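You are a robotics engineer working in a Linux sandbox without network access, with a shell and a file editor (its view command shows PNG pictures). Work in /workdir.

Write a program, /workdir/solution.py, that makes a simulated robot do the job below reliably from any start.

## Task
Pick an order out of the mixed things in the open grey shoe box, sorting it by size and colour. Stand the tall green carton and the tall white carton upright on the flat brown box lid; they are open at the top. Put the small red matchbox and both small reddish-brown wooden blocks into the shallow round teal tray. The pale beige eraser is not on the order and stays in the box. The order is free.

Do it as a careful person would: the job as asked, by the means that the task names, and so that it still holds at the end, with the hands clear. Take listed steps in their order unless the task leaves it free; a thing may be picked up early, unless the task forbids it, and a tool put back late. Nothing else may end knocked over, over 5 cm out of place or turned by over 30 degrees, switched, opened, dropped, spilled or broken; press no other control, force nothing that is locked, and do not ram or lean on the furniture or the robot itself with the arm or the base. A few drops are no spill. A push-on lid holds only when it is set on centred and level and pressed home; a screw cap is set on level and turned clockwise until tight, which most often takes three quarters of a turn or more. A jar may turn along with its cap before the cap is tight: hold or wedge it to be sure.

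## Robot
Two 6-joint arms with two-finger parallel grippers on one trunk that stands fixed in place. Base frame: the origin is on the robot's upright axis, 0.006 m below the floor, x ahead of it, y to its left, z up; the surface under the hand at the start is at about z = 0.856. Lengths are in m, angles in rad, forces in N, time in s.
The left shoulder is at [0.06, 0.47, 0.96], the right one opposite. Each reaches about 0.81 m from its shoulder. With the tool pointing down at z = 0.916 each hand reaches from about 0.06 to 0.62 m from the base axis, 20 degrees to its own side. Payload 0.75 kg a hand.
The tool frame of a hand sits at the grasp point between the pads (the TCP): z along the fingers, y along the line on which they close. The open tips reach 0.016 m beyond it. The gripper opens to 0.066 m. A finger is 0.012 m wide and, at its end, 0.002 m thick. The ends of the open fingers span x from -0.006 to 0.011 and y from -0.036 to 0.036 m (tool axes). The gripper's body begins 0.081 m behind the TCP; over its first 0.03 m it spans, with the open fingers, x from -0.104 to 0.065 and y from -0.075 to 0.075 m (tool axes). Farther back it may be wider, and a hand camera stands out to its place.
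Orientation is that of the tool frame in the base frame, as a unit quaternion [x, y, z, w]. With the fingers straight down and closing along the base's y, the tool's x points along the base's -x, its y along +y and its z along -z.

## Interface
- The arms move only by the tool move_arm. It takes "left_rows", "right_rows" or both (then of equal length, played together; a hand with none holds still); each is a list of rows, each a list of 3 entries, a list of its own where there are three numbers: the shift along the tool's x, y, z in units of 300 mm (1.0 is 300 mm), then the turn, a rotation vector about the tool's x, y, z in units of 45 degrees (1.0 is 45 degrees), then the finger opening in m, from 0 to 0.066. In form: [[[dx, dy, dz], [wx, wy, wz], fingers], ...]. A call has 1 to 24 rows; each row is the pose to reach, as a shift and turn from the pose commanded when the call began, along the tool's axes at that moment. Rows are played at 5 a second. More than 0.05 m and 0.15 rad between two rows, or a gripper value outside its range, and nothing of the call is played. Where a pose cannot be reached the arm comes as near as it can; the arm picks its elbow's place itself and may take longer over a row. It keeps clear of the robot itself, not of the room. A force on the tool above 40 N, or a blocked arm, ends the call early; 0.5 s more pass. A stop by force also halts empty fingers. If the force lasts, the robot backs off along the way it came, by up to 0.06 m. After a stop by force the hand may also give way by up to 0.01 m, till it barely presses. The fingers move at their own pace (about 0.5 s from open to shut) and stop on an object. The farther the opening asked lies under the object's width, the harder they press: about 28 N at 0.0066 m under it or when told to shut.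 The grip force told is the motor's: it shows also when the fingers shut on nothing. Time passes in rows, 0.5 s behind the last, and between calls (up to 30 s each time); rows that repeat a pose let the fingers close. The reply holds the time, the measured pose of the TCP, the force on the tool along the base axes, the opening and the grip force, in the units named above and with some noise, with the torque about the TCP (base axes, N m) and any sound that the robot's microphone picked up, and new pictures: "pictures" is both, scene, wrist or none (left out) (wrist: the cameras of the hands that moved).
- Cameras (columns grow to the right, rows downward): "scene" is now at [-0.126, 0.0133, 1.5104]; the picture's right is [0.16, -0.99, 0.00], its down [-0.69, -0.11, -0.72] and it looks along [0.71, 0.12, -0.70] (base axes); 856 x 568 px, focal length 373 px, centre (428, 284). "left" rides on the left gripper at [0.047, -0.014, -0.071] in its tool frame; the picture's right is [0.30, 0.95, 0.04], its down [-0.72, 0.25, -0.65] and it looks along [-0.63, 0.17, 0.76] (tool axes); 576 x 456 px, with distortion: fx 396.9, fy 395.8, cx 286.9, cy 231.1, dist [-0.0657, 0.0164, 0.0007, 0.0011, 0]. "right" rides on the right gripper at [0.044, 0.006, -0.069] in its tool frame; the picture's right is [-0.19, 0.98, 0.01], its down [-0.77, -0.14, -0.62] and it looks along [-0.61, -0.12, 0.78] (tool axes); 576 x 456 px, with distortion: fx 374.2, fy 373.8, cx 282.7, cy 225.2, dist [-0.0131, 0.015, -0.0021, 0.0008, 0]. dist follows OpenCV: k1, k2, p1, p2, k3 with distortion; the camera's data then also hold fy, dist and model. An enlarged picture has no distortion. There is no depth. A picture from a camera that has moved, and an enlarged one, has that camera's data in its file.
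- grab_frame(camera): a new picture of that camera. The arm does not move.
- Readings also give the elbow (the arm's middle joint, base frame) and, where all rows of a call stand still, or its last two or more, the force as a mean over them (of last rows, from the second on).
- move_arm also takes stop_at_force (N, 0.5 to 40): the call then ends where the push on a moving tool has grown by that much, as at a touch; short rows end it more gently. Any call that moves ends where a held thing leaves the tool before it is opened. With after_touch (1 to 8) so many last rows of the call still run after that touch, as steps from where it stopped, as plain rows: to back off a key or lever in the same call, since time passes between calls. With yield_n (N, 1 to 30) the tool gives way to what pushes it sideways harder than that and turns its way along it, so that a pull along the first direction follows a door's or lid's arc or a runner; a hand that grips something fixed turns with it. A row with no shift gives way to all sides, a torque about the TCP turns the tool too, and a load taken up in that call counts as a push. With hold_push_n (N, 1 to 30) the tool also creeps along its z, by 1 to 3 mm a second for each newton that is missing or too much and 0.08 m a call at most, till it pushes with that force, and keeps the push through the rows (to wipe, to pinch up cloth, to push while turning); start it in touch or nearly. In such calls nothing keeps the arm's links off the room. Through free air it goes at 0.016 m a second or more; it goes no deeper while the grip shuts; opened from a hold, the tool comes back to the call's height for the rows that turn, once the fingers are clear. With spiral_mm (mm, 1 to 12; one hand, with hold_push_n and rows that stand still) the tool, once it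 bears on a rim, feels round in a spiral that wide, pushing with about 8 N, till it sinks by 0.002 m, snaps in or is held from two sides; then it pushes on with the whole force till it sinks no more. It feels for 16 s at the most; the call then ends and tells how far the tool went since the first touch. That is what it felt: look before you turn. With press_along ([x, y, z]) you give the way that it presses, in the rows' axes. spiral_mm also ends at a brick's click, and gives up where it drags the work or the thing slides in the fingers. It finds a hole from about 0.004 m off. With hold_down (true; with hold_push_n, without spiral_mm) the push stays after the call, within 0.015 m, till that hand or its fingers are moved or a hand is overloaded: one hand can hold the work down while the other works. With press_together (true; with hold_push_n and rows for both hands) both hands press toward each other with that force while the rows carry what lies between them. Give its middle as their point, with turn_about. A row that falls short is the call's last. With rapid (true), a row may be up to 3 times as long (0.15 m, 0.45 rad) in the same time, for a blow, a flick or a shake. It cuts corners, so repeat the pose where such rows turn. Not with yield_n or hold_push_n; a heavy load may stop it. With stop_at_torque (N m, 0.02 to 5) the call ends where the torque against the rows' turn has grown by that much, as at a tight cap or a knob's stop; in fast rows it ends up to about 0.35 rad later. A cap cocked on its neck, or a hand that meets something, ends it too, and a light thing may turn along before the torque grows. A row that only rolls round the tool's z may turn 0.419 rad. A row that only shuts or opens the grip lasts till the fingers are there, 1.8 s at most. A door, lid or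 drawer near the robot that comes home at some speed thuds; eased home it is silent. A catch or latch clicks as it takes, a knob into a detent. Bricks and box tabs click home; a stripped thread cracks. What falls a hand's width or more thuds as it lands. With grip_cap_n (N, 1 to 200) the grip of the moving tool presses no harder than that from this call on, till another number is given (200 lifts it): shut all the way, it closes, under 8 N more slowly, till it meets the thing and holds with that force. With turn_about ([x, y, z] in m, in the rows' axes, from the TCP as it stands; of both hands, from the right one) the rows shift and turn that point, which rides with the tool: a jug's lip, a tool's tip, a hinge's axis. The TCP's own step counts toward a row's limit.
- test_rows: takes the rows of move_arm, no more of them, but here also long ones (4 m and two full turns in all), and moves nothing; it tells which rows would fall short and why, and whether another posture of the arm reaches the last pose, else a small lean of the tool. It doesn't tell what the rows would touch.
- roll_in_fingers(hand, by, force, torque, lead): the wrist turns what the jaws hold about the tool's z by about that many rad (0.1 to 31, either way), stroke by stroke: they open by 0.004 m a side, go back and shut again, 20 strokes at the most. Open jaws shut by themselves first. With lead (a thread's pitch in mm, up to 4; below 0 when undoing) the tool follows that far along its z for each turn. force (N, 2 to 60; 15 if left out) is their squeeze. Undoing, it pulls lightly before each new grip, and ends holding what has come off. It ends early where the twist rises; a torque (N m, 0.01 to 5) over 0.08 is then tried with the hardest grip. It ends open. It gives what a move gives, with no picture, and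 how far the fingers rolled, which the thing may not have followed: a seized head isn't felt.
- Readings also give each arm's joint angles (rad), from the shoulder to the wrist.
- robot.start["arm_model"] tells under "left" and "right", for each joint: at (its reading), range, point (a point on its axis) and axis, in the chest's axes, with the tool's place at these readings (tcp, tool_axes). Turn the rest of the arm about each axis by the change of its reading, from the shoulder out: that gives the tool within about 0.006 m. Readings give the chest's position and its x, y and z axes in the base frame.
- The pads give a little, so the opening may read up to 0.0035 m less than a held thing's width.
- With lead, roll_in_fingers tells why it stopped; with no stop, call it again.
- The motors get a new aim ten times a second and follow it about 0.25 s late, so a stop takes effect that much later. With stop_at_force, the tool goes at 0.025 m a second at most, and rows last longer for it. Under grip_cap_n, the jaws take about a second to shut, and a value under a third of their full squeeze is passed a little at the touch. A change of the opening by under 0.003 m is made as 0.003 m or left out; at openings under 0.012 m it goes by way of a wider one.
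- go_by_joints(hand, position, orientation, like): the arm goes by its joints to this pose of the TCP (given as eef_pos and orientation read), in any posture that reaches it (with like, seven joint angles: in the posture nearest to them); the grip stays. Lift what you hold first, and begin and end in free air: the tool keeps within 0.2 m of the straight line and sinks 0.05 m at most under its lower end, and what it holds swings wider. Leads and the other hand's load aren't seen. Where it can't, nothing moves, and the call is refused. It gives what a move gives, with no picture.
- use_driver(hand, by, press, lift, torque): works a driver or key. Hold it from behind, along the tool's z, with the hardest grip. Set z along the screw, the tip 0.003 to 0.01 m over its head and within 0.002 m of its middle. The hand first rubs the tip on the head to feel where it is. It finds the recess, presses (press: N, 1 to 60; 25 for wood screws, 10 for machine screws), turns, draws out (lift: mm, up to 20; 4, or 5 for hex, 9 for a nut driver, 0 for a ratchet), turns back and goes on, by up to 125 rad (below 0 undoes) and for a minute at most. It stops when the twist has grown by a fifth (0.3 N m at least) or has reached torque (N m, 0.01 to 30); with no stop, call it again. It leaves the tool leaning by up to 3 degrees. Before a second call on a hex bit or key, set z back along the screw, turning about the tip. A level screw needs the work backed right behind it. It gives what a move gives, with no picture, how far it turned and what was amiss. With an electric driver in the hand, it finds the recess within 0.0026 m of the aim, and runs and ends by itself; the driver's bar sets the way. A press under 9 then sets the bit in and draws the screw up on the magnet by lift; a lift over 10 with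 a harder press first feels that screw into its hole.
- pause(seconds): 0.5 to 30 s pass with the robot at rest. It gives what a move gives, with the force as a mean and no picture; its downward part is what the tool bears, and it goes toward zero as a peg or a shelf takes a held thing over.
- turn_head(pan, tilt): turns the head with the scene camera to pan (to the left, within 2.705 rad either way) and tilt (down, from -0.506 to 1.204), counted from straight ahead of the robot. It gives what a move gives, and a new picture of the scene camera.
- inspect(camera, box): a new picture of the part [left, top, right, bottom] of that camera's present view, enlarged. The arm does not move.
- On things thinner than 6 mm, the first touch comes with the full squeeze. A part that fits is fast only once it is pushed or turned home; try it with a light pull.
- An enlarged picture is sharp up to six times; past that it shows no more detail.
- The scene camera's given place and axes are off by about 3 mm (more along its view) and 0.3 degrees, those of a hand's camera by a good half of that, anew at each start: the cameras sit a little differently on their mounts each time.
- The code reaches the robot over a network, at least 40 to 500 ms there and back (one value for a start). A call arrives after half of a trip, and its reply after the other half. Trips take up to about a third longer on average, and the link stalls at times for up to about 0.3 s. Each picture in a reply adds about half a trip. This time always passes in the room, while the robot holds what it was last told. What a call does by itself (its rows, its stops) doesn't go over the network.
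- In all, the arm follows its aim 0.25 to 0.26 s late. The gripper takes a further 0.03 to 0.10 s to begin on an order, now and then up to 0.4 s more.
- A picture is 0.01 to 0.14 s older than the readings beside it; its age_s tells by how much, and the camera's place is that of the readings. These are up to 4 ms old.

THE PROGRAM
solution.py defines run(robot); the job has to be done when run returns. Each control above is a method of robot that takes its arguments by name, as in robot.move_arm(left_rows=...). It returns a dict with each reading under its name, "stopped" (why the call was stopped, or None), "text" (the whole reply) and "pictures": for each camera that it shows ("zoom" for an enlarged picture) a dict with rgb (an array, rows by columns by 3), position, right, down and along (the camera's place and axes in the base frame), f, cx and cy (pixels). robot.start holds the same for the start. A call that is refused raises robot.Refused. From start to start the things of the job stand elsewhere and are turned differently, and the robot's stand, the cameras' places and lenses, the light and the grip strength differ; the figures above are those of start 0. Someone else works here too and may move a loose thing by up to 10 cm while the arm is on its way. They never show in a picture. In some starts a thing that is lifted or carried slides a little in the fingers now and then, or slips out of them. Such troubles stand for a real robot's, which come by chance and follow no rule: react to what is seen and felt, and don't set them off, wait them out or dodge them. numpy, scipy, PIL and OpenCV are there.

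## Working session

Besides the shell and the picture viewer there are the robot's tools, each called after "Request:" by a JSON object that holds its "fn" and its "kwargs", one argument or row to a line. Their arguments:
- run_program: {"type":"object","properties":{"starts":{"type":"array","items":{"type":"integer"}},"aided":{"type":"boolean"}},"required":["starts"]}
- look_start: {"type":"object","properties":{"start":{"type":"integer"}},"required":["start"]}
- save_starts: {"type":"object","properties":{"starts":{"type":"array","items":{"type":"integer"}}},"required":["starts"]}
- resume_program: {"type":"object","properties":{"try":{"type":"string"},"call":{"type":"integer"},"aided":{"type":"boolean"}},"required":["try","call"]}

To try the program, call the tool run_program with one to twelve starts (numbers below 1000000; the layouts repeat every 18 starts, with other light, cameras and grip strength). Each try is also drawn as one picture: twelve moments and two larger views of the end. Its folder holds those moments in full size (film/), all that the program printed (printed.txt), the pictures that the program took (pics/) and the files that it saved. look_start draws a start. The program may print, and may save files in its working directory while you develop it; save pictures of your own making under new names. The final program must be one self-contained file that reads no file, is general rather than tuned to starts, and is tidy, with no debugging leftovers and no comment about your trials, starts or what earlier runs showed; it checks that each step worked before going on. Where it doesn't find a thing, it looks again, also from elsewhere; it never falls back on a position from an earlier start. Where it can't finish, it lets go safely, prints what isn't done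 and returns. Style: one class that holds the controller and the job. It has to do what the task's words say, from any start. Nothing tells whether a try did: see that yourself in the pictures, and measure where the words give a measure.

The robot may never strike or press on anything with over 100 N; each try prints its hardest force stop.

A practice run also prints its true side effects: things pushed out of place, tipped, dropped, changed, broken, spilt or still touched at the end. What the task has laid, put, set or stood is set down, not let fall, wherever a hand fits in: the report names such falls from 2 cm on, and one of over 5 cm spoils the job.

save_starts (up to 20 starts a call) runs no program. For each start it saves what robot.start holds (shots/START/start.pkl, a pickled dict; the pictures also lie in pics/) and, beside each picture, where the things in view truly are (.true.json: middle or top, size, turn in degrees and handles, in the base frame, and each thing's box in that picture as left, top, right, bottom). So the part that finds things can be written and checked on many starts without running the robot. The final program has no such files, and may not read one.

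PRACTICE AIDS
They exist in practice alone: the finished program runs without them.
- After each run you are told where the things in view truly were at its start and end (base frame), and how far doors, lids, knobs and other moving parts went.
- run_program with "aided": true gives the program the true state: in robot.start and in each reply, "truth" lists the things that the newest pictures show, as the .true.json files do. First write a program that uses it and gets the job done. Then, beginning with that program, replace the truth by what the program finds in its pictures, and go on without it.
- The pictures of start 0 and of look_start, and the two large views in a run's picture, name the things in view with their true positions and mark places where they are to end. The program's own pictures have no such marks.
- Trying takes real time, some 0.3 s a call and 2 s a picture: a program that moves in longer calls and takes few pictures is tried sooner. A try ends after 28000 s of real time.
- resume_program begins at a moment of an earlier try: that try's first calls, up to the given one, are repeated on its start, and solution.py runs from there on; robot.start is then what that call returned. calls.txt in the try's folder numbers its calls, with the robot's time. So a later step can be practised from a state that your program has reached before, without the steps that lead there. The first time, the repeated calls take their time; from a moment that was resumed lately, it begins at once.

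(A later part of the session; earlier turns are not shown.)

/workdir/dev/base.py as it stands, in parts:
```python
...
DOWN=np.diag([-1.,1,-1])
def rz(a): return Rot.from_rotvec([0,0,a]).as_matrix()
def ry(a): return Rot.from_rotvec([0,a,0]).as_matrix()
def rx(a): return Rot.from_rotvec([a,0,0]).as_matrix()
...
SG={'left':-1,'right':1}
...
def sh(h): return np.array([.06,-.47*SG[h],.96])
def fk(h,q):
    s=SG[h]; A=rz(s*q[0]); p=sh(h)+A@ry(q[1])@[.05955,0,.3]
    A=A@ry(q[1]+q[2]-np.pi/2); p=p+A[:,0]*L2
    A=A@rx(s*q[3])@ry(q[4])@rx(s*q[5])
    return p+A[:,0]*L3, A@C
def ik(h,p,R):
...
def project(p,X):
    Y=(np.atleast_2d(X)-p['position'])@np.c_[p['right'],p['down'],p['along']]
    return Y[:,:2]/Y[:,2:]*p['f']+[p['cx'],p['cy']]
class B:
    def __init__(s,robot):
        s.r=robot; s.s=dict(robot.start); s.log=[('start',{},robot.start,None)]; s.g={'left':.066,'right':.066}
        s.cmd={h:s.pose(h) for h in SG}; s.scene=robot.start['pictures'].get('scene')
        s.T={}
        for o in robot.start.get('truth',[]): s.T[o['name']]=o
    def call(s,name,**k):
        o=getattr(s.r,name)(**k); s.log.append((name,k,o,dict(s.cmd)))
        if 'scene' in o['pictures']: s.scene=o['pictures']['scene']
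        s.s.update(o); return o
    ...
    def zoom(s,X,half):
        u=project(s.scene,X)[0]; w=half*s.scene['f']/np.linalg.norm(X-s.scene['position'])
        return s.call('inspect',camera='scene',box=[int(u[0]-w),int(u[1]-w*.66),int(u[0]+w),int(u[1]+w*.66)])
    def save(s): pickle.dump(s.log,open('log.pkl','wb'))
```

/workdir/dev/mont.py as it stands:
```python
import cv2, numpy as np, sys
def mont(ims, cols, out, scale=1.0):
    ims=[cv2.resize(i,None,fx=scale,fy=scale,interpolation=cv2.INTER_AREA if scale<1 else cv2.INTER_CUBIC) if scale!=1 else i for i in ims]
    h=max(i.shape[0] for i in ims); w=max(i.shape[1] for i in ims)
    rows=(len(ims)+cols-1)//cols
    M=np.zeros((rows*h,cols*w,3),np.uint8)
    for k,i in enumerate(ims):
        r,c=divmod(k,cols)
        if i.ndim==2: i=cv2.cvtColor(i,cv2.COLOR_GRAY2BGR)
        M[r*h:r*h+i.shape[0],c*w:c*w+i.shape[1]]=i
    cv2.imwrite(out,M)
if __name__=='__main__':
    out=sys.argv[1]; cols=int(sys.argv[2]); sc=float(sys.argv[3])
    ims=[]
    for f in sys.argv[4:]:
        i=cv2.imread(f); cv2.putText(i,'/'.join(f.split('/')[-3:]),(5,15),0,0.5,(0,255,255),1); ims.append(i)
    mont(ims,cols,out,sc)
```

View /workdir/view/a.png

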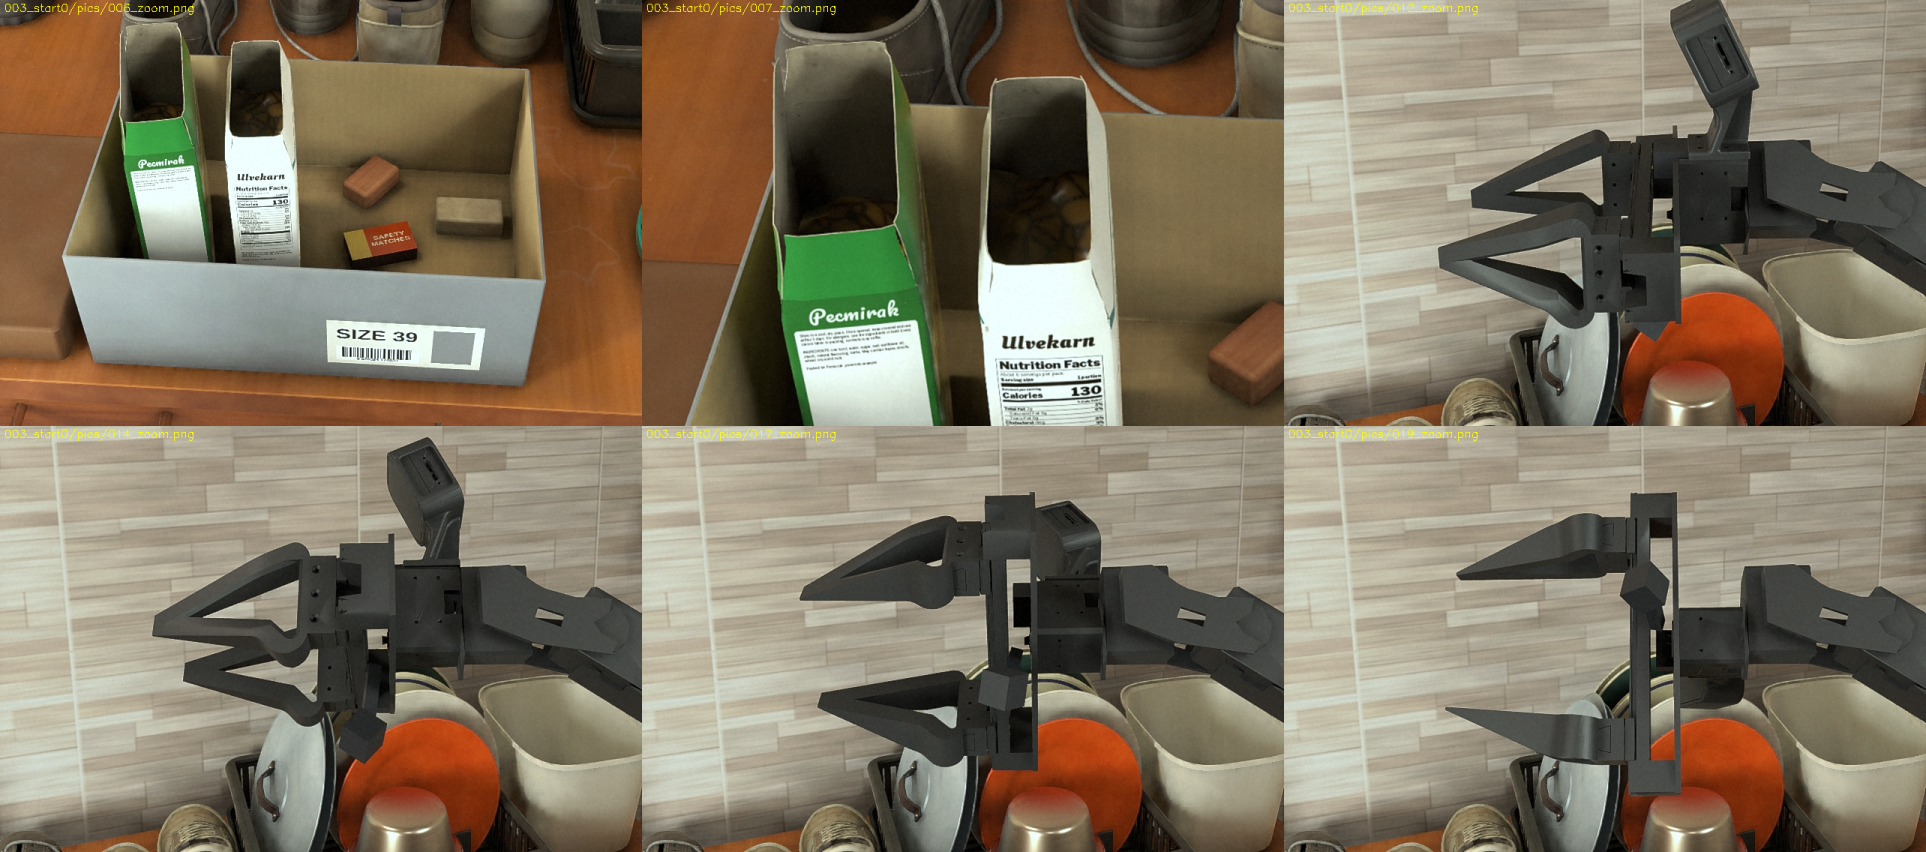

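```bash
cd /workdir && python3 - <<'E'
import sys; sys.path.insert(0,'dev')
from base import *
from mont import mont
import cv2
L=pickle.load(open('runs/003_start0/log.pkl','rb'))
ims=[]
for i,mode in ((16,'yz'),(12,'xz'),(12,'xz2'),(10,'xz')):
    p=L[i][2]['pictures']['zoom']; s=L[i-1][2]
    P=np.array(s['right_eef_pos']); R=Rot.from_quat(s['right_orientation']).as_matrix()
    print(R.T@(p['position']-P))
    sc=3000
    zz,aa=np.meshgrid(.04-np.arange(900)/sc,.12-np.arange(720)/sc)
    if mode=='yz': X=np.stack([0*aa,aa,zz],-1)
    elif mode=='xz': X=np.stack([aa,0*aa,zz],-1)
    else: X=np.stack([aa,0*aa+.045,zz],-1)
    u=project(p,X.reshape(-1,3)@R.T+P).reshape(720,900,2).astype('f')
    im=cv2.remap(p['rgb'][...,::-1],u,None,cv2.INTER_LINEAR)
    im=(255*(im/255.)**.6).astype('uint8')
    for k in range(0,900,60):
        cv2.line(im,(k,0),(k,720),(0,200,0),1); cv2.putText(im,str(round(40-k/3)),(k,12),0,.4,(0,0,255))
    for k in range(0,720,60):
        cv2.line(im,(0,k),(900,k),(0,200,0),1); cv2.putText(im,str(round(120-k/3)),(0,k),0,.4,(0,0,255))
    ims.append(im)
mont(ims,2,'view/a.png')
E
```

```text
[ 0.4285 -0.1134 -0.0852]
[ 0.1838  0.4036 -0.0857]
[ 0.1838  0.4036 -0.0857]
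[-0.1609  0.4141 -0.0878]
```

View /workdir/view/a.png

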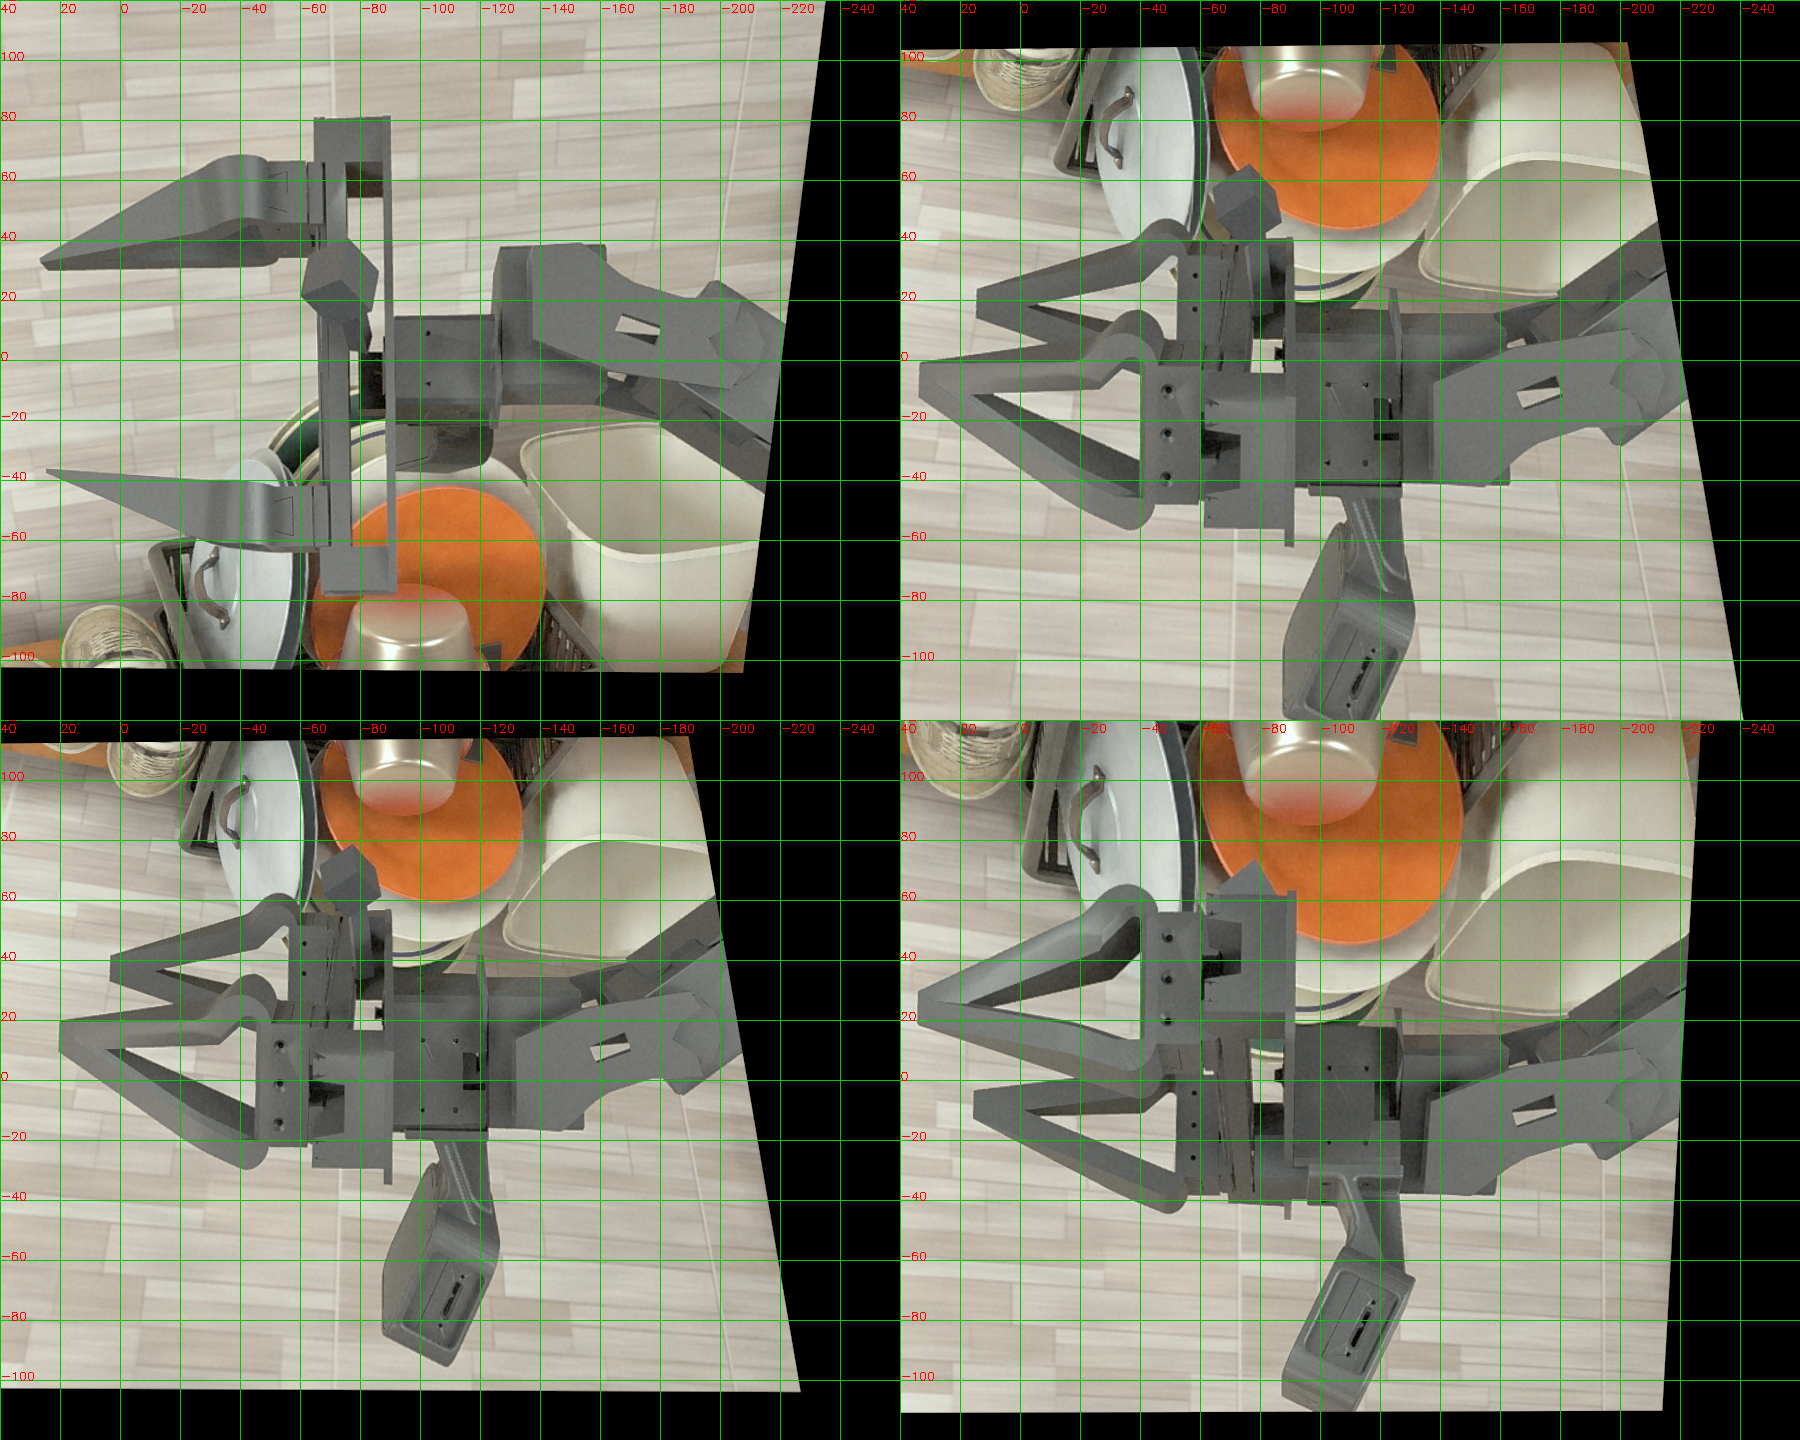

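```bash
cd /workdir && cat >> dev/base.py <<'E'
    def goq(s,h,q,g=None,hold=1,quiet=True,**k):
        if g is not None: s.g[h]=g
        if not hasattr(s,'qc'): s.qc={a:s.q(a) for a in SG}
        q0=s.qc[h]; q=np.array(q); n=1
        while True:
            P=[s.cmd[h]]+[fk(h,q0+(q-q0)*(i+1)/n) for i in range(n)]
            if all(np.linalg.norm(a[0]-c[0])<.04 and Rot.from_matrix(a[1].T@c[1]).magnitude()<.13 for a,c in zip(P,P[1:])): break
            n+=1
        P=P[1:]+[P[-1]]*hold
        while P:
            part,P=P[:20],P[20:]
            p0,R0=s.cmd[h]
            rows=[[list(R0.T@(p-p0)/.3),list(Rot.from_matrix(R0.T@R).as_rotvec()/(np.pi/4)),s.g[h]] for p,R in part]
            s.cmd[h]=part[-1]
            o=s.call('move_arm',**{h+'_rows':rows},**(k if not P else {}))
            extra=[l for l in o['text'].split('\n') if not l.startswith(('left_','right_','time_s','chest','head')) and 'joints allow' not in l]
            if extra or o['stopped'] or not quiet: print(len(s.log)-1,h,o['time_s'],s.pose(h)[0],o[h+'_contact_force'],o[h+'_grip_width'],o['stopped'],extra)
        s.qc[h]=q
        return o
E
cat dev/base.py > solution.py; cat >> solution.py <<'E'
def run(robot):
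    b=B(robot)
    rng=np.random.default_rng(int(robot.start['left_eef_pos'][0]*1e4))
    def pose(h,p,tilt,yaw=0,side=0):
        d=np.array(p)-sh(h); a=np.arctan2(d[1],d[0])
        return ik(h,p,rz(a)@rx(side)@ry(-tilt)@rz(yaw-a)@DOWN)
    park={h:pose(h,[.3,-.62*SG[h],1.18],.3) for h in SG}
    for h in SG:
        p=b.pose(h)[0]; p[2]=1.18
        b.goq(h,pose(h,p,.5)); b.goq(h,park[h])
    b.call('turn_head',pan=-0.1,tilt=0.85)
    c=np.array(b.T['shoe box']['centre'])
    b.zoom(c+[0,0,.03],.27)
    b.zoom(np.array(b.T['pasta box']['centre'])+[0,-.04,.06],.15)
    b.zoom(np.array(b.T['box lid']['centre']),.27)
    b.zoom(np.array(b.T['teal lid']['top']),.2)
    for h in SG:
        n=0
        while n<(16 if h=='right' else 12):
            p=c+[rng.uniform(-.1,.05),rng.uniform(-.2,0) if h=='right' else rng.uniform(.05,.25),rng.uniform(.21,.28)]
            q=pose(h,p,rng.uniform(0,.8),rng.uniform(-.5,1.3)*SG[h],rng.uniform(-.3,.3))
            if q is None: continue
            b.goq(h,q,hold=3,pictures='wrist'); n+=1
        q0=pose(h,[.33,-.2*SG[h],1.18],.6)
        b.goq(h,q0)
        for i in range(30):
            amp=[.05,.02,.008][(i//5)%3]
            b.goq(h,q0+rng.uniform(-amp,amp,6),hold=i%3)
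            if i%6==0: b.call('pause',seconds=1.5)
        b.goq(h,park[h])
    b.save()
E
```

```text
(no output)
```

Request:
{"fn": "run_program", "kwargs": {
  "starts": [19,20,25,26],
  "aided": true
}}

```text
start 19: the program ran to its end; ended at 171 s after 111 calls; force stops 0; side effects: none; picture: runs/004_start19/film.png
truly, at the start (base frame, m): pasta box middle [0.376, 0.097, 0.945], turned -8.0 degrees; box lid middle [0.378, 0.311, 0.869], turned -94.0 degrees; fragrant rice box middle [0.36, 0.012, 0.946], turned 3.0 degrees; matchbox middle [0.431, -0.054, 0.862], turned -145.0 degrees; teal lid top [0.362, -0.369, 0.855], turned -19.0 degrees; cedar block middle [0.375, -0.068, 0.866], turned 91.0 degrees; cedar block middle [0.307, -0.075, 0.866], turned 81.0 degrees; shoe box middle [0.361, -0.026, 0.912], turned -93.0 degrees; suede eraser middle [0.399, -0.149, 0.865], turned -93.0 degrees; tub lid middle [0.362, -0.369, 0.862], turned -19.0 degrees; lace end middle [0.641, -0.121, 0.908]; shoe tongue middle [0.667, -0.103, 0.945], turned to -1.1 degrees (shut 0.0, open 60.0); left sneaker's shoelace middle [0.627, 0.038, 0.88]; left table drawer middle [0.431, 0.148, 0.751], slid to 0.0 (shut 0.0, open 0.32); drinking glass middle [0.626, -0.31, 0.906], turned -93.0 degrees
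truly, at the end (base frame, m): pasta box middle [0.376, 0.097, 0.945], turned -8.0 degrees; box lid middle [0.378, 0.311, 0.869], turned -94.0 degrees; fragrant rice box middle [0.36, 0.012, 0.946], turned 3.0 degrees; matchbox middle [0.431, -0.054, 0.862], turned -145.0 degrees; teal lid top [0.362, -0.369, 0.855], turned -19.0 degrees; cedar block middle [0.375, -0.068, 0.866], turned 91.0 degrees; mesh scourer middle [0.541, -0.525, 0.897]; serving spoon middle [0.539, -0.399, 0.918], turned -91.0 degrees; tub lid middle [0.362, -0.369, 0.862], turned -19.0 degrees; steel bowl middle [0.621, -0.43, 0.977], turned -93.0 degrees; plastic tumbler middle [0.623, -0.431, 0.934], turned -93.0 degrees; table spoon middle [0.555, -0.382, 0.874], turned -94.0 degrees
truly, parts that move: shoe tongue turns from 0 (shut) to 60 (open) degrees: -1.1 at the start, -1.1 to -1.1 on the way, -1.1 at the end; left table drawer slides from 0 (shut) to 320 (open) mm: 0 at the start, 0 to 0 on the way, 0 at the end; left eyelet flap turns from 0 (shut) to 95 (open) degrees: -0.6 at the start, -0.6 to -0.6 on the way, -0.6 at the end; right eyelet flap turns from 0 (shut) to 95 (open) degrees: -0.4 at the start, -0.4 to -0.4 on the way, -0.4 at the end; shoe tongue turns from 0 (shut) to 60 (open) degrees: -1.1 at the start, -1.1 to -1.1 on the way, -1.1 at the end; shoe tongue turns from 0 (shut) to 60 (open) degrees: -1.1 at the start, -1.1 to -1.1 on the way, -1.1 at the end

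start 20: the program ran to its end; ended at 230 s after 112 calls; force stops 0; side effects: none; picture: runs/004_start20/film.png
truly, at the start (base frame, m): pasta box middle [0.363, -0.01, 0.936], turned 175.0 degrees; box lid middle [0.351, 0.206, 0.859], turned -87.0 degrees; fragrant rice box middle [0.376, -0.092, 0.935], turned -178.0 degrees; matchbox middle [0.377, -0.19, 0.852], turned -63.0 degrees; teal lid top [0.38, -0.483, 0.845], turned -68.0 degrees; cedar block middle [0.444, -0.174, 0.855], turned 94.0 degrees; cedar block middle [0.318, -0.171, 0.855], turned 92.0 degrees; shoe box middle [0.371, -0.129, 0.901], turned -87.0 degrees; suede eraser middle [0.422, -0.247, 0.855], turned -87.0 degrees; left table drawer middle [0.422, 0.052, 0.74], slid to 0.0 (shut 0.0, open 0.32); tub lid middle [0.38, -0.483, 0.851], turned -68.0 degrees; left sneaker's shoelace middle [0.633, -0.025, 0.869]
truly, at the end (base frame, m): pasta box middle [0.363, -0.01, 0.936], turned 175.0 degrees; box lid middle [0.351, 0.206, 0.859], turned -87.0 degrees; fragrant rice box middle [0.376, -0.092, 0.935], turned -178.0 degrees; matchbox middle [0.377, -0.19, 0.852], turned -63.0 degrees; teal lid top [0.38, -0.483, 0.845], turned -68.0 degrees; cedar block middle [0.444, -0.174, 0.855], turned 94.0 degrees; tub lid middle [0.38, -0.483, 0.851], turned -68.0 degrees; serving spoon middle [0.586, -0.481, 0.907], turned -85.0 degrees; mesh scourer middle [0.602, -0.606, 0.886]; steel bowl middle [0.671, -0.504, 0.967], turned -87.0 degrees; table spoon middle [0.601, -0.462, 0.864], turned -88.0 degrees
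truly, parts that move: left table drawer slides from 0 (shut) to 320 (open) mm: 0 at the start, 0 to 0 on the way, 0 at the end; left eyelet flap turns from 0 (shut) to 95 (open) degrees: -0.5 at the start, -0.5 to -0.5 on the way, -0.5 at the end; right eyelet flap turns from 0 (shut) to 95 (open) degrees: -0.4 at the start, -0.4 to -0.4 on the way, -0.4 at the end; shoe tongue turns from 0 (shut) to 60 (open) degrees: -0.2 at the start, -0.2 to -0.2 on the way, -0.2 at the end; shoe tongue turns from 0 (shut) to 60 (open) degrees: 0 at the start, 0 to 0 on the way, 0 at the end; shoe tongue turns from 0 (shut) to 60 (open) degrees: -1.1 at the start, -1.1 to -0.2 on the way, -1.1 at the end; shoe tongue turns from 0 (shut) to 60 (open) degrees: -1.1 at the start, -1.1 to -1.1 on the way, -1.1 at the end; shoe tongue turns from 0 (shut) to 60 (open) degrees: -1.1 at the start, -1.1 to -1.1 on the way, -1.1 at the end

start 25: the program ran to its end; ended at 189 s after 112 calls; force stops 0; side effects: none; picture: runs/004_start25/film.png
truly, at the start (base frame, m): pasta box middle [0.339, 0.015, 0.961], turned 174.0 degrees; box lid middle [0.343, 0.237, 0.872], turned -93.0 degrees; fragrant rice box middle [0.346, -0.071, 0.946], turned -179.0 degrees; matchbox middle [0.34, -0.131, 0.866], turned 179.0 degrees; teal lid top [0.358, -0.432, 0.858], turned -167.0 degrees; cedar block middle [0.407, -0.153, 0.868], turned 107.0 degrees; cedar block middle [0.284, -0.153, 0.868], turned 97.0 degrees; shoe box middle [0.336, -0.105, 0.915], turned -91.0 degrees; suede eraser middle [0.378, -0.226, 0.868], turned -91.0 degrees; left table drawer middle [0.399, 0.072, 0.754], slid to 0.0 (shut 0.0, open 0.32); left sneaker's shoelace middle [0.596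, -0.031, 0.882]; tub lid middle [0.358, -0.432, 0.865], turned -167.0 degrees; lace end middle [0.618, -0.19, 0.911]; shoe tongue middle [0.644, -0.171, 0.948], turned to -1.1 degrees (shut 0.0, open 60.0)
truly, at the end (base frame, m): pasta box middle [0.339, 0.015, 0.961], turned 174.0 degrees; box lid middle [0.343, 0.237, 0.872], turned -93.0 degrees; fragrant rice box middle [0.346, -0.071, 0.946], turned -179.0 degrees; matchbox middle [0.34, -0.131, 0.866], turned 179.0 degrees; teal lid top [0.358, -0.432, 0.858], turned -167.0 degrees; cedar block middle [0.407, -0.153, 0.868], turned 107.0 degrees; cedar block middle [0.284, -0.153, 0.868], turned 97.0 degrees; serving spoon middle [0.526, -0.472, 0.921], turned -89.0 degrees; mesh scourer middle [0.533, -0.598, 0.9]; tub lid middle [0.358, -0.432, 0.865], turned -167.0 degrees; steel bowl middle [0.609, -0.5, 0.981], turned -91.0 degrees; plastic salad plate middle [0.677, -0.544, 0.97], turned -91.0 degrees; right table drawer middle [0.384, -0.53, 0.754], slid to 0.0 (shut 0.0, open 0.32)
truly, parts that move: left table drawer slides from 0 (shut) to 320 (open) mm: 0 at the start, 0 to 0 on the way, 0 at the end; shoe tongue turns from 0 (shut) to 60 (open) degrees: -1.1 at the start, -1.1 to 0.1 on the way, -1.1 at the end; right table drawer slides from 0 (shut) to 320 (open) mm: 0 at the start, 0 to 0 on the way, 0 at the end; left eyelet flap turns from 0 (shut) to 95 (open) degrees: -0.6 at the start, -0.6 to -0.6 on the way, -0.6 at the end; right eyelet flap turns from 0 (shut) to 95 (open) degrees: -0.4 at the start, -0.4 to -0.4 on the way, -0.4 at the end; shoe tongue turns from 0 (shut) to 60 (open) degrees: -1.1 at the start, -1.1 to -1.1 on the way, -1.1 at the end; shoe tongue turns from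 0 (shut) to 60 (open) degrees: -1.1 at the start, -1.1 to -1.1 on the way, -1.1 at the end

start 26: the program ran to its end; ended at 192 s after 112 calls; force stops 0; side effects: none; picture: runs/004_start26/film.png
truly, at the start (base frame, m): pasta box middle [0.42, 0.125, 0.952], turned -13.0 degrees; box lid middle [0.442, 0.354, 0.864], turned -94.0 degrees; fragrant rice box middle [0.414, 0.048, 0.929], turned 160.0 degrees; matchbox middle [0.355, -0.018, 0.857], turned 78.0 degrees; teal lid top [0.397, -0.364, 0.85], turned -175.0 degrees; cedar block middle [0.412, -0.036, 0.86], turned -158.0 degrees; cedar block middle [0.484, -0.017, 0.86], turned 123.0 degrees; shoe box middle [0.41, 0.01, 0.906], turned -96.0 degrees; suede eraser middle [0.443, -0.114, 0.86], turned -96.0 degrees; left table drawer middle [0.485, 0.182, 0.746], slid to 0.0 (shut 0.0, open 0.32); tub lid middle [0.397, -0.364, 0.857], turned -175.0 degrees; lace end middle [0.686, -0.095, 0.903]
truly, at the end (base frame, m): pasta box middle [0.42, 0.125, 0.952], turned -13.0 degrees; box lid middle [0.442, 0.354, 0.864], turned -94.0 degrees; fragrant rice box middle [0.414, 0.048, 0.929], turned 160.0 degrees; teal lid top [0.397, -0.364, 0.85], turned -175.0 degrees; cedar block middle [0.412, -0.036, 0.86], turned -158.0 degrees; cedar block middle [0.484, -0.017, 0.86], turned 123.0 degrees; mesh scourer middle [0.571, -0.495, 0.891]; serving spoon middle [0.573, -0.369, 0.913], turned -94.0 degrees; tub lid middle [0.397, -0.364, 0.857], turned -175.0 degrees
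truly, parts that move: left table drawer slides from 0 (shut) to 320 (open) mm: 0 at the start, 0 to 0 on the way, 0 at the end; shoe tongue turns from 0 (shut) to 60 (open) degrees: -1.1 at the start, -1.1 to -1.1 on the way, -1.1 at the end; right eyelet flap turns from 0 (shut) to 95 (open) degrees: -0.4 at the start, -0.4 to -0.4 on the way, -0.4 at the end; left eyelet flap turns from 0 (shut) to 95 (open) degrees: -0.6 at the start, -0.6 to -0.6 on the way, -0.6 at the end; shoe tongue turns from 0 (shut) to 60 (open) degrees: -1.1 at the start, -1.1 to -1.1 on the way, -1.1 at the end; shoe tongue turns from 0 (shut) to 60 (open) degrees: -1.1 at the start, -1.1 to -1.1 on the way, -1.1 at the end
```

```bash
cd /workdir && python3 - <<'E'
import sys; sys.path.insert(0,'dev')
from base import *
np.set_printoptions(precision=1,suppress=True,linewidth=220)
for st in (19,20,25,26):
    L=pickle.load(open(f'runs/004_start{st}/log.pkl','rb'))
    print(st,[(o['name'][:6],o['size']) for o in L[0][2]['truth'][:10]])
    for h in SG:
        rows=[];prev=None
        for name,k,o,cmd in L[1:]:
            if h+'_joint angles' not in o: continue
            q=ik(h,np.array(o[h+'_eef_pos']),Rot.from_quat(o[h+'_orientation']).as_matrix())
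            qr=np.delete(o[h+'_joint angles'],2); qc=ik(h,*cmd[h])
            if prev is not None and (h+'_rows' in k or name=='pause') and qc is not None:
                rows.append((name,qc-prev,qr-prev,qr-qc,len(k.get(h+'_rows',[])),fk(h,qr)[0]-o[h+'_eef_pos'],o[h+'_contact_force']))
            prev=qr
        E=np.array([r[3] for r in rows if r[0]!='pause']);D=np.array([r[1] for r in rows if r[0]!='pause'])
        print(st,h,'up  ',np.array([[np.median(E[D[:,j]>.03,j]),np.std(E[D[:,j]>.03,j])] for j in range(6)]).T.ravel()*1000)
        print(st,h,'down',np.array([[np.median(E[D[:,j]<-.03,j]),np.std(E[D[:,j]<-.03,j])] for j in range(6)]).T.ravel()*1000)
        if st==19 and h=='right':
            for r in rows[14:50]: print(r[0][:2],r[4],r[1]*1000,r[3]*1000,r[6])
E
```

```text
19 [('pasta ', [0.125, 0.057, 0.18]), ('box li', [0.309, 0.209, 0.036]), ('fragra', [0.123, 0.051, 0.182]), ('matchb', [0.05, 0.029, 0.014]), ('teal l', [0.143, 0.143]), ('cedar ', [0.049, 0.029, 0.021]), ('cedar ', [0.049, 0.029, 0.021]), ('shoe b', [0.321, 0.221, 0.121]), ('suede ', [0.055, 0.028, 0.02]), ('tub li', [0.208, 0.208, 0.021])]
19 left up   [ 11.1  -0.6   2.2 -29.3  -2.9   5.5   4.7   3.4   3.    4.2   5.7   6.2]
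19 left down [ 21.6  27.9  20.7 -19.9   5.3  13.4   6.1   8.7   7.3   6.1   4.6   6.6]
19 right up   [ -6.3 -13.6  -1.8   3.   -4.3  -5.4   3.4   3.8   2.9   5.3   5.2   4.1]
19 right down [-3.5 13.4 11.7  6.7  5.1 -1.5 12.5  4.7  7.4  5.8  4.  10.4]
mo 6 [ 138.8  159.3 -147.7  126.4  -85.5  202.5] [ -2.8 -13.3  11.7  -2.4   3.5  -3.5] [-8.0, -13.7, -10.0]
mo 7 [ -57.3  293.9 -416.6 -213.6  319.  -304. ] [ 1.3 -6.9 -2.4  3.6  8.   5. ] [-14.9, -20.1, -17.5]
mo 8 [-174.2 -372.3  557.1  -34.9 -224.7  494.1] [-3.8 12.3  4.9  8.9 -2.3 -5.1] [7.7, 7.3, 2.9]
mo 8 [  62.9 -311.6  453.4  297.7 -461.1 -237.9] [-8.9 11.6 -3.4  6.3  7.1 -5.1] [10.9, 9.7, 8.5]
mo 7 [-190.9  212.6 -295.3  215.9  467.7  -24.4] [ -6.1 -15.6  14.3  11.1  -4.7  -8.6] [-12.4, -6.7, -9.7]
mo 11 [ 387.1  154.  -250.5 -524.  -230.5 -365. ] [ -1.1 -14.   11.5  -2.    4.5   6. ] [-7.6, -12.6, -9.9]
mo 6 [-136.7 -260.1  360.5  380.4  -54.7 -102.2] [ 5.7 15.1 -5.5 -6.4  4.7  7.2] [8.0, 11.8, 9.2]
mo 7 [  83.8  351.8 -423.3 -113.3   85.8  600.8] [ -3.8 -12.8   9.3   3.3   1.2  -3.8] [-8.1, -14.6, -9.3]
mo 12 [ -198.1  -169.5   170.2  -142.7   449.9 -1156.9] [-3.9 14.5 -1.2 13.7 -7.9 -5.1] [11.7, 11.8, 6.8]
mo 11 [  15.4 -292.   236.    87.  -408.4 1078.4] [-7.4  7.   0.   3.   1.4 -5.4] [10.4, 8.8, 11.1]
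mo 1 [-41.8  21.8 -35.   35.5  37.3  21. ] [ -3.2 -17.8  14.    6.5  -4.3 -12. ] [-8.6, -5.6, -12.8]
pa 0 [  3.2  17.8 -14.   -6.5   4.3  12. ] [ -6.2 -16.8  14.   10.5  -4.3  -9. ] [-9.1, -5.7, -11.8]
mo 2 [  9.6 -45.6  55.6  -6.2 -26.4   1.3] [-9.6  7.6 -1.6  9.2  5.4 -8.3] [10.6, 7.4, 10.3]
mo 3 [ 53.9  20.8  -6.6 -60.2  -6.2  44.1] [-10.9 -18.8   6.6  10.2   1.2  -7.1] [-2.0, -3.1, -2.2]
mo 1 [-12.1  46.1  14.4  -1.7   7.3 -63.3] [ -6.9 -18.1  -2.4   9.7  -4.3  -1.7] [0.3, 1.2, 5.1]
mo 2 [ 29.2  32.7  -4.5  38.8 -36.   70.2] [-13.2 -15.7   4.5  12.2  10.  -17.2] [-5.1, -5.3, -2.6]
mo 4 [ 16.1 -38.6 -63.8 -46.   17.9 -14.9] [-11.1   7.6  11.8  16.    0.1  -6.1] [0.3, 0.7, -9.7]
mo 1 [ 17.5  -4.2  11.6 -38.9 -13.9  -4. ] [-8.5  4.2 -2.6  9.9  6.9 -1. ] [8.9, 7.7, 11.0]
pa 0 [ 8.5 -4.2  2.6 -9.9 -6.9  1. ] [-8.5  4.2 -1.6  7.9  6.9 -1. ] [8.4, 7.4, 10.3]
mo 2 [  4.8  21.5 -19.5  12.3  -9.4  -9. ] [ -4.8 -16.5   9.5   6.7   5.4  -4. ] [-8.9, -6.6, -11.8]
mo 3 [ 17.1  12.   -3.1 -10.4  19.4  31.3] [ -7.1 -12.    3.1   7.4  -5.4  -8.3] [-0.2, 0.2, 0.4]
mo 1 [  8.4  -1.3  -6.5 -11.5  13.6 -25.1] [-8.4  1.3  6.5 11.5 -4.6 -4.9] [2.8, 4.2, -0.7]
mo 2 [-13.5  11.2  -0.  -23.  -13.1  26.2] [ -2.5 -11.2   0.    9.    2.1  -5.2] [2.0, 3.5, 7.8]
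mo 3 [  8.3   2.2   1.2  -7.2 -11.   -6.3] [-8.3 -2.2  1.8  7.2  6.   1.3] [3.2, 3.3, 4.8]
mo 1 [ 9.   5.8  1.3 -6.8 -2.   7.7] [-7.  -5.8  0.7  6.8 -1.  -5.7] [2.2, 0.1, 0.7]
pa 0 [ 7.   5.8 -0.7 -6.8  1.   5.7] [-7.  -5.8  0.7  4.8  0.  -5.7] [2.7, 0.0, 2.5]
mo 2 [ 9.9 -2.  -2.8 -3.4 -1.3  5.8] [-7.9  2.   0.8  6.4  3.3 -2.8] [4.9, 4.8, 4.3]
mo 3 [ 1.7  6.5 -2.4 -2.4  3.2 -4.3] [-5.7 -6.5  6.4  9.4 -3.2 -2.7] [-1.6, -0.4, -3.1]
mo 1 [ 11.    1.1 -18.3   9.5  43.2  10.1] [-11.   -1.1  13.3  10.5  -4.2 -10.1] [-1.4, -1.3, -10.3]
mo 2 [ 44.2 -17.1 -25.1  10.6 -39.5  42.5] [-7.2 10.1 11.1  4.4  5.5 -3.5] [1.0, -0.3, -6.4]
mo 3 [-50.8 -13.2  23.1 -47.7  27.  -69.6] [-5.2  8.2 -2.1 11.7 -2.  -5.4] [7.1, 9.9, 8.1]
mo 1 [ 32.9  29.9  14.6  32.  -19.1  26.2] [ -7.9 -15.9  -4.6   3.    7.1  -5.2] [0.3, -0.3, 5.0]
pa 0 [ 7.9 15.9  4.6 -3.  -7.1  5.2] [ -7.9 -14.9  -4.6   4.    7.1  -5.2] [-0.7, -3.6, 3.8]
mo 2 [ 24.4  11.2 -21.1 -73.5 -22.8  -5.3] [-12.4 -11.2  11.1  16.5   6.8  -3.7] [-6.2, -6.5, -9.3]
mo 3 [ 7.3 10.5  0.1 -6.5 10.9 20.1] [ -4.3 -10.5  -0.1   6.5  -3.9  -3.1] [2.9, 0.4, 3.8]
mo 1 [ -6.2  20.9  -1.8   9.  -20.1   7.2] [ -1.8 -16.9   1.8   5.    6.1  -7.2] [-1.8, -0.3, 5.3]Traceback (most recent call last):
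  File "<stdin>", line 6, in <module>
KeyError: 'size'
```

```bash
cd /workdir && cat > dev/fric.py <<'E'
import sys; sys.path.insert(0,'dev')
from base import *
import base
from scipy.optimize import least_squares
np.set_printoptions(precision=1,suppress=True,linewidth=220)
def jac(h,q):
    p,R=fk(h,q); J=np.zeros((6,6))
    for j in range(6):
        d=np.zeros(6); d[j]=1e-5; p2,R2=fk(h,q+d); J[:,j]=np.r_[p2-p,Rot.from_matrix(R2@R.T).as_rotvec()]/1e-5
    return J
if __name__=='__main__':
  for st in (19,20,25,26):
    L=pickle.load(open(f'runs/004_start{st}/log.pkl','rb'))
    for h in SG:
        M=[(np.array(k[h+'_rows'][-1][0])*.3,np.array(k[h+'_rows'][-1][1])*np.pi/4,np.array(o[h+'_eef_pos']),Rot.from_quat(o[h+'_orientation']).as_matrix(),np.delete(o[h+'_joint angles'],2),np.r_[o[h+'_contact_force'],o[h+'_moment']]) for n,k,o,c in L[1:] if h+'_rows' in k]
        Js=[jac(h,m[4]) for m in M]
        Q=np.array([np.delete(L[0][2][h+'_joint angles'],2)]+[m[4] for m in M]); D=np.diff(Q,axis=0)
        def errs(x,mode):
            p=np.array(L[0][2][h+'_eef_pos'])+x[:3]; Rm=Rot.from_quat(L[0][2][h+'_orientation']).as_matrix(); R=Rot.from_rotvec(x[3:6]).as_matrix()@Rm; E=[]
            for (d,w,pm,Rn,q,F),J in zip(M,Js):
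                A=R if mode==0 else Rm
                p=p+A@d; R=Rot.from_rotvec(A@w).as_matrix()@R; Rm=Rn
                E.append(np.linalg.solve(J,np.r_[pm-p,Rot.from_matrix(Rm@R.T).as_rotvec()]))
            return np.array(E)
        for mode in (0,1):
            f=lambda x:((errs(x,mode)+np.sign(D)*x[6:])*(abs(D)>.015)).ravel()
            o=least_squares(f,np.zeros(12))
            print(st,h,mode,o.x*1000,o.fun.reshape(-1,6).std(0)*1000,L[0][2][h+'_orientation'] if mode==0 else '')
            if mode==0:
                E=errs(o.x,0); T=np.array([J.T@m[5] for J,m in zip(Js,M)])
                print('     kp',np.array([np.polyfit(E[:,j],T[:,j],1)[0] for j in range(6)]),[round(np.corrcoef(E[:,j],T[:,j])[0,1].item(),2) for j in range(6)])
E
python3 dev/fric.py
```

```text
19 left 0 [-1.1 -0.3  6.5 22.6 -3.2  1.2  2.3 17.3  7.9  0.4  4.6  4. ] [4.1 4.8 2.9 4.3 3.2 3.5] [-0.001, 1.0, -0.013, -0.012]
     kp [  21.5   -2.8  436.2   11.8 -155.2    4. ] [0.26, -0.02, 0.87, 0.29, -0.34, 0.46]
19 left 1 [  0.1  -3.2  -4.6   5.5  15.1 -21.7   1.8  15.3   6.8  -1.3   3.7   4.6] [ 6.4  5.4  6.6 14.4  6.7 11.1] 
19 right 0 [ 0.2 -1.3  3.5  8.8 -3.4 -1.4  1.2 12.7  6.1  0.7  4.6  1.6] [4.1 4.5 4.3 4.9 3.7 4.1] [-0.001, 1.0, -0.006, -0.004]
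     kp [ 24.8 -34.5 383.5   6.7  25.    2.6] [0.24, -0.23, 0.74, 0.15, 0.06, 0.26]
19 right 1 [ -0.7  -3.  -14.9  13.   23.1  10.2   0.6  13.5   9.1   0.1   5.    3.9] [ 6.1  5.3 12.8 10.  10.4 11.3] 
20 left 0 [ 0.9  0.9  3.1 -8.   1.   3.4  0.5 17.2  6.5  0.7  3.   1.6] [4.5 5.3 4.1 4.1 3.4 3.9] [0.001, 1.0, 0.006, -0.002]
     kp [  7.9 -12.2 423.2   4.7 111.3   2. ] [0.08, -0.09, 0.78, 0.15, 0.17, 0.28]
20 left 1 [  2.5  -0.7 -27.4  -7.8  36.1   8.2  -1.2  16.1  16.3  -1.2   7.3   2.2] [ 8.5  9.2 24.2 13.1 20.7  9.2] 
20 right 0 [-0.  -0.4  0.8  2.3  0.8  0.1 -0.  14.   7.9  1.2  3.   1.4] [3.3 3.4 2.3 3.8 2.4 3.4] [0.003, 1.0, -0.004, -0.003]
     kp [ 42.2  18.9 467.2  27.  -19.5   1.7] [0.29, 0.14, 0.89, 0.47, -0.04, 0.17]
20 right 1 [ -0.3   1.1 -16.6 -10.   -4.4   5.4  -1.7  12.9   5.4   1.1   1.2   2.9] [ 4.8  4.2 15.4  9.5 19.4  6.7] 
25 left 0 [  1.3   0.7   7.  -15.5  -8.9   2.3   1.6  16.6   6.    2.3   5.8   1.5] [5.4 6.8 8.9 4.3 4.2 5.6] [0.0, 1.0, 0.006, -0.003]
     kp [ 19.9 -12.5 151.5   5.5 -61.6   1.6] [0.2, -0.11, 0.42, 0.12, -0.15, 0.22]
25 left 1 [ -2.1  -0.9 -18.6   4.  -12.    4.8   1.4  18.7  12.6   1.4   7.3   2.7] [ 8.3  9.7 20.8 16.3 16.4 12.5] 
25 right 0 [-0.4 -2.   3.2  9.2 -1.8 -0.5  0.8 13.4  7.9  1.2  4.   2. ] [4.8 5.6 6.8 5.3 4.4 4.5] [0.0, 1.0, -0.005, -0.003]
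     kp [  4.6  24.1 232.3  18.1 -50.2   0. ] [0.06, 0.16, 0.64, 0.38, -0.14, 0.0]
25 right 1 [  3.6  -1.6 -21.3  48.1 -19.8 -13.5   1.3  11.5  13.2   0.2   4.9   1.9] [ 9.1 14.3 30.6 15.6 31.4  9.9] 
26 left 0 [ 0.2  0.4  2.5 -7.5 -2.4  3.2  0.2 16.3  7.2 -0.5  4.5  2.6] [3.7 4.4 3.2 4.5 2.6 3.6] [0.001, 1.0, 0.005, -0.003]
     kp [ 20.6  59.2 375.8  14.9  51.1   3. ] [0.19, 0.41, 0.84, 0.44, 0.14, 0.4]
26 left 1 [  2.2   3.  -18.3  -9.7  23.6  10.3  -0.8  14.2  12.4  -2.7   3.7   2.9] [ 6.9  4.3 12.1 12.  11.1 10.2] 
26 right 0 [ 0.6 -1.   3.6 11.9 -2.8 -0.6  0.5 14.8  5.4  1.8  4.9  2.5] [4.  4.5 4.  5.1 2.8 4.4] [0.0, 1.0, -0.006, -0.003]
     kp [  12.3    4.8  451.7    6.1 -126.4    1.7] [0.09, 0.04, 0.8, 0.18, -0.26, 0.22]
26 right 1 [ -3.1   2.6 -16.8  11.2  -3.9  17.4   2.   14.7  10.7   2.   13.4   7.2] [ 9.6  9.1 19.4 21.3 16.3 14.2] 
```

```bash
cd /workdir && cat dev/base.py > solution.py; cat >> solution.py <<'E'
def run(robot):
    b=B(robot)
    h='right'
    p=np.array([.33,-.25,1.1]); R=rz(.7)@ry(-.4)@rz(-.7)@DOWN
    o=b.call('go_by_joints',hand=h,position=list(p),orientation=list(Rot.from_matrix(R).as_quat())); print(o['text'].split('right_elbow')[1][:200])
    q0=ik(h,p,R); b.cmd[h]=(p,R); b.qc={h:q0}
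    def show(t):
        pm,Rm=b.pose(h); print(t,b.s['time_s'],((b.q(h)-b.qc[h])*1000).round(0),((pm-b.cmd[h][0])*1000).round(1),((pm-fk(h,b.q(h))[0])*1000).round(1),b.s[h+'_contact_force'])
    show('goby')
    for i in range(4): b.call('pause',seconds=1.5); show('pause')
    for i in range(6): b.goq(h,q0,hold=3); show('zero')
    for i in range(8): b.goq(h,q0+[.003*(i+1),0,0,0,0,0],hold=3); show('j1')
    for i in range(8): b.goq(h,q0+[.1*(i%2),0,0,0,0,0],hold=3); show('J1')
    for i in range(8): b.goq(h,q0+.1*(i%2),hold=3); show('all')
    b.save()
E
```

```text
(no output)
```

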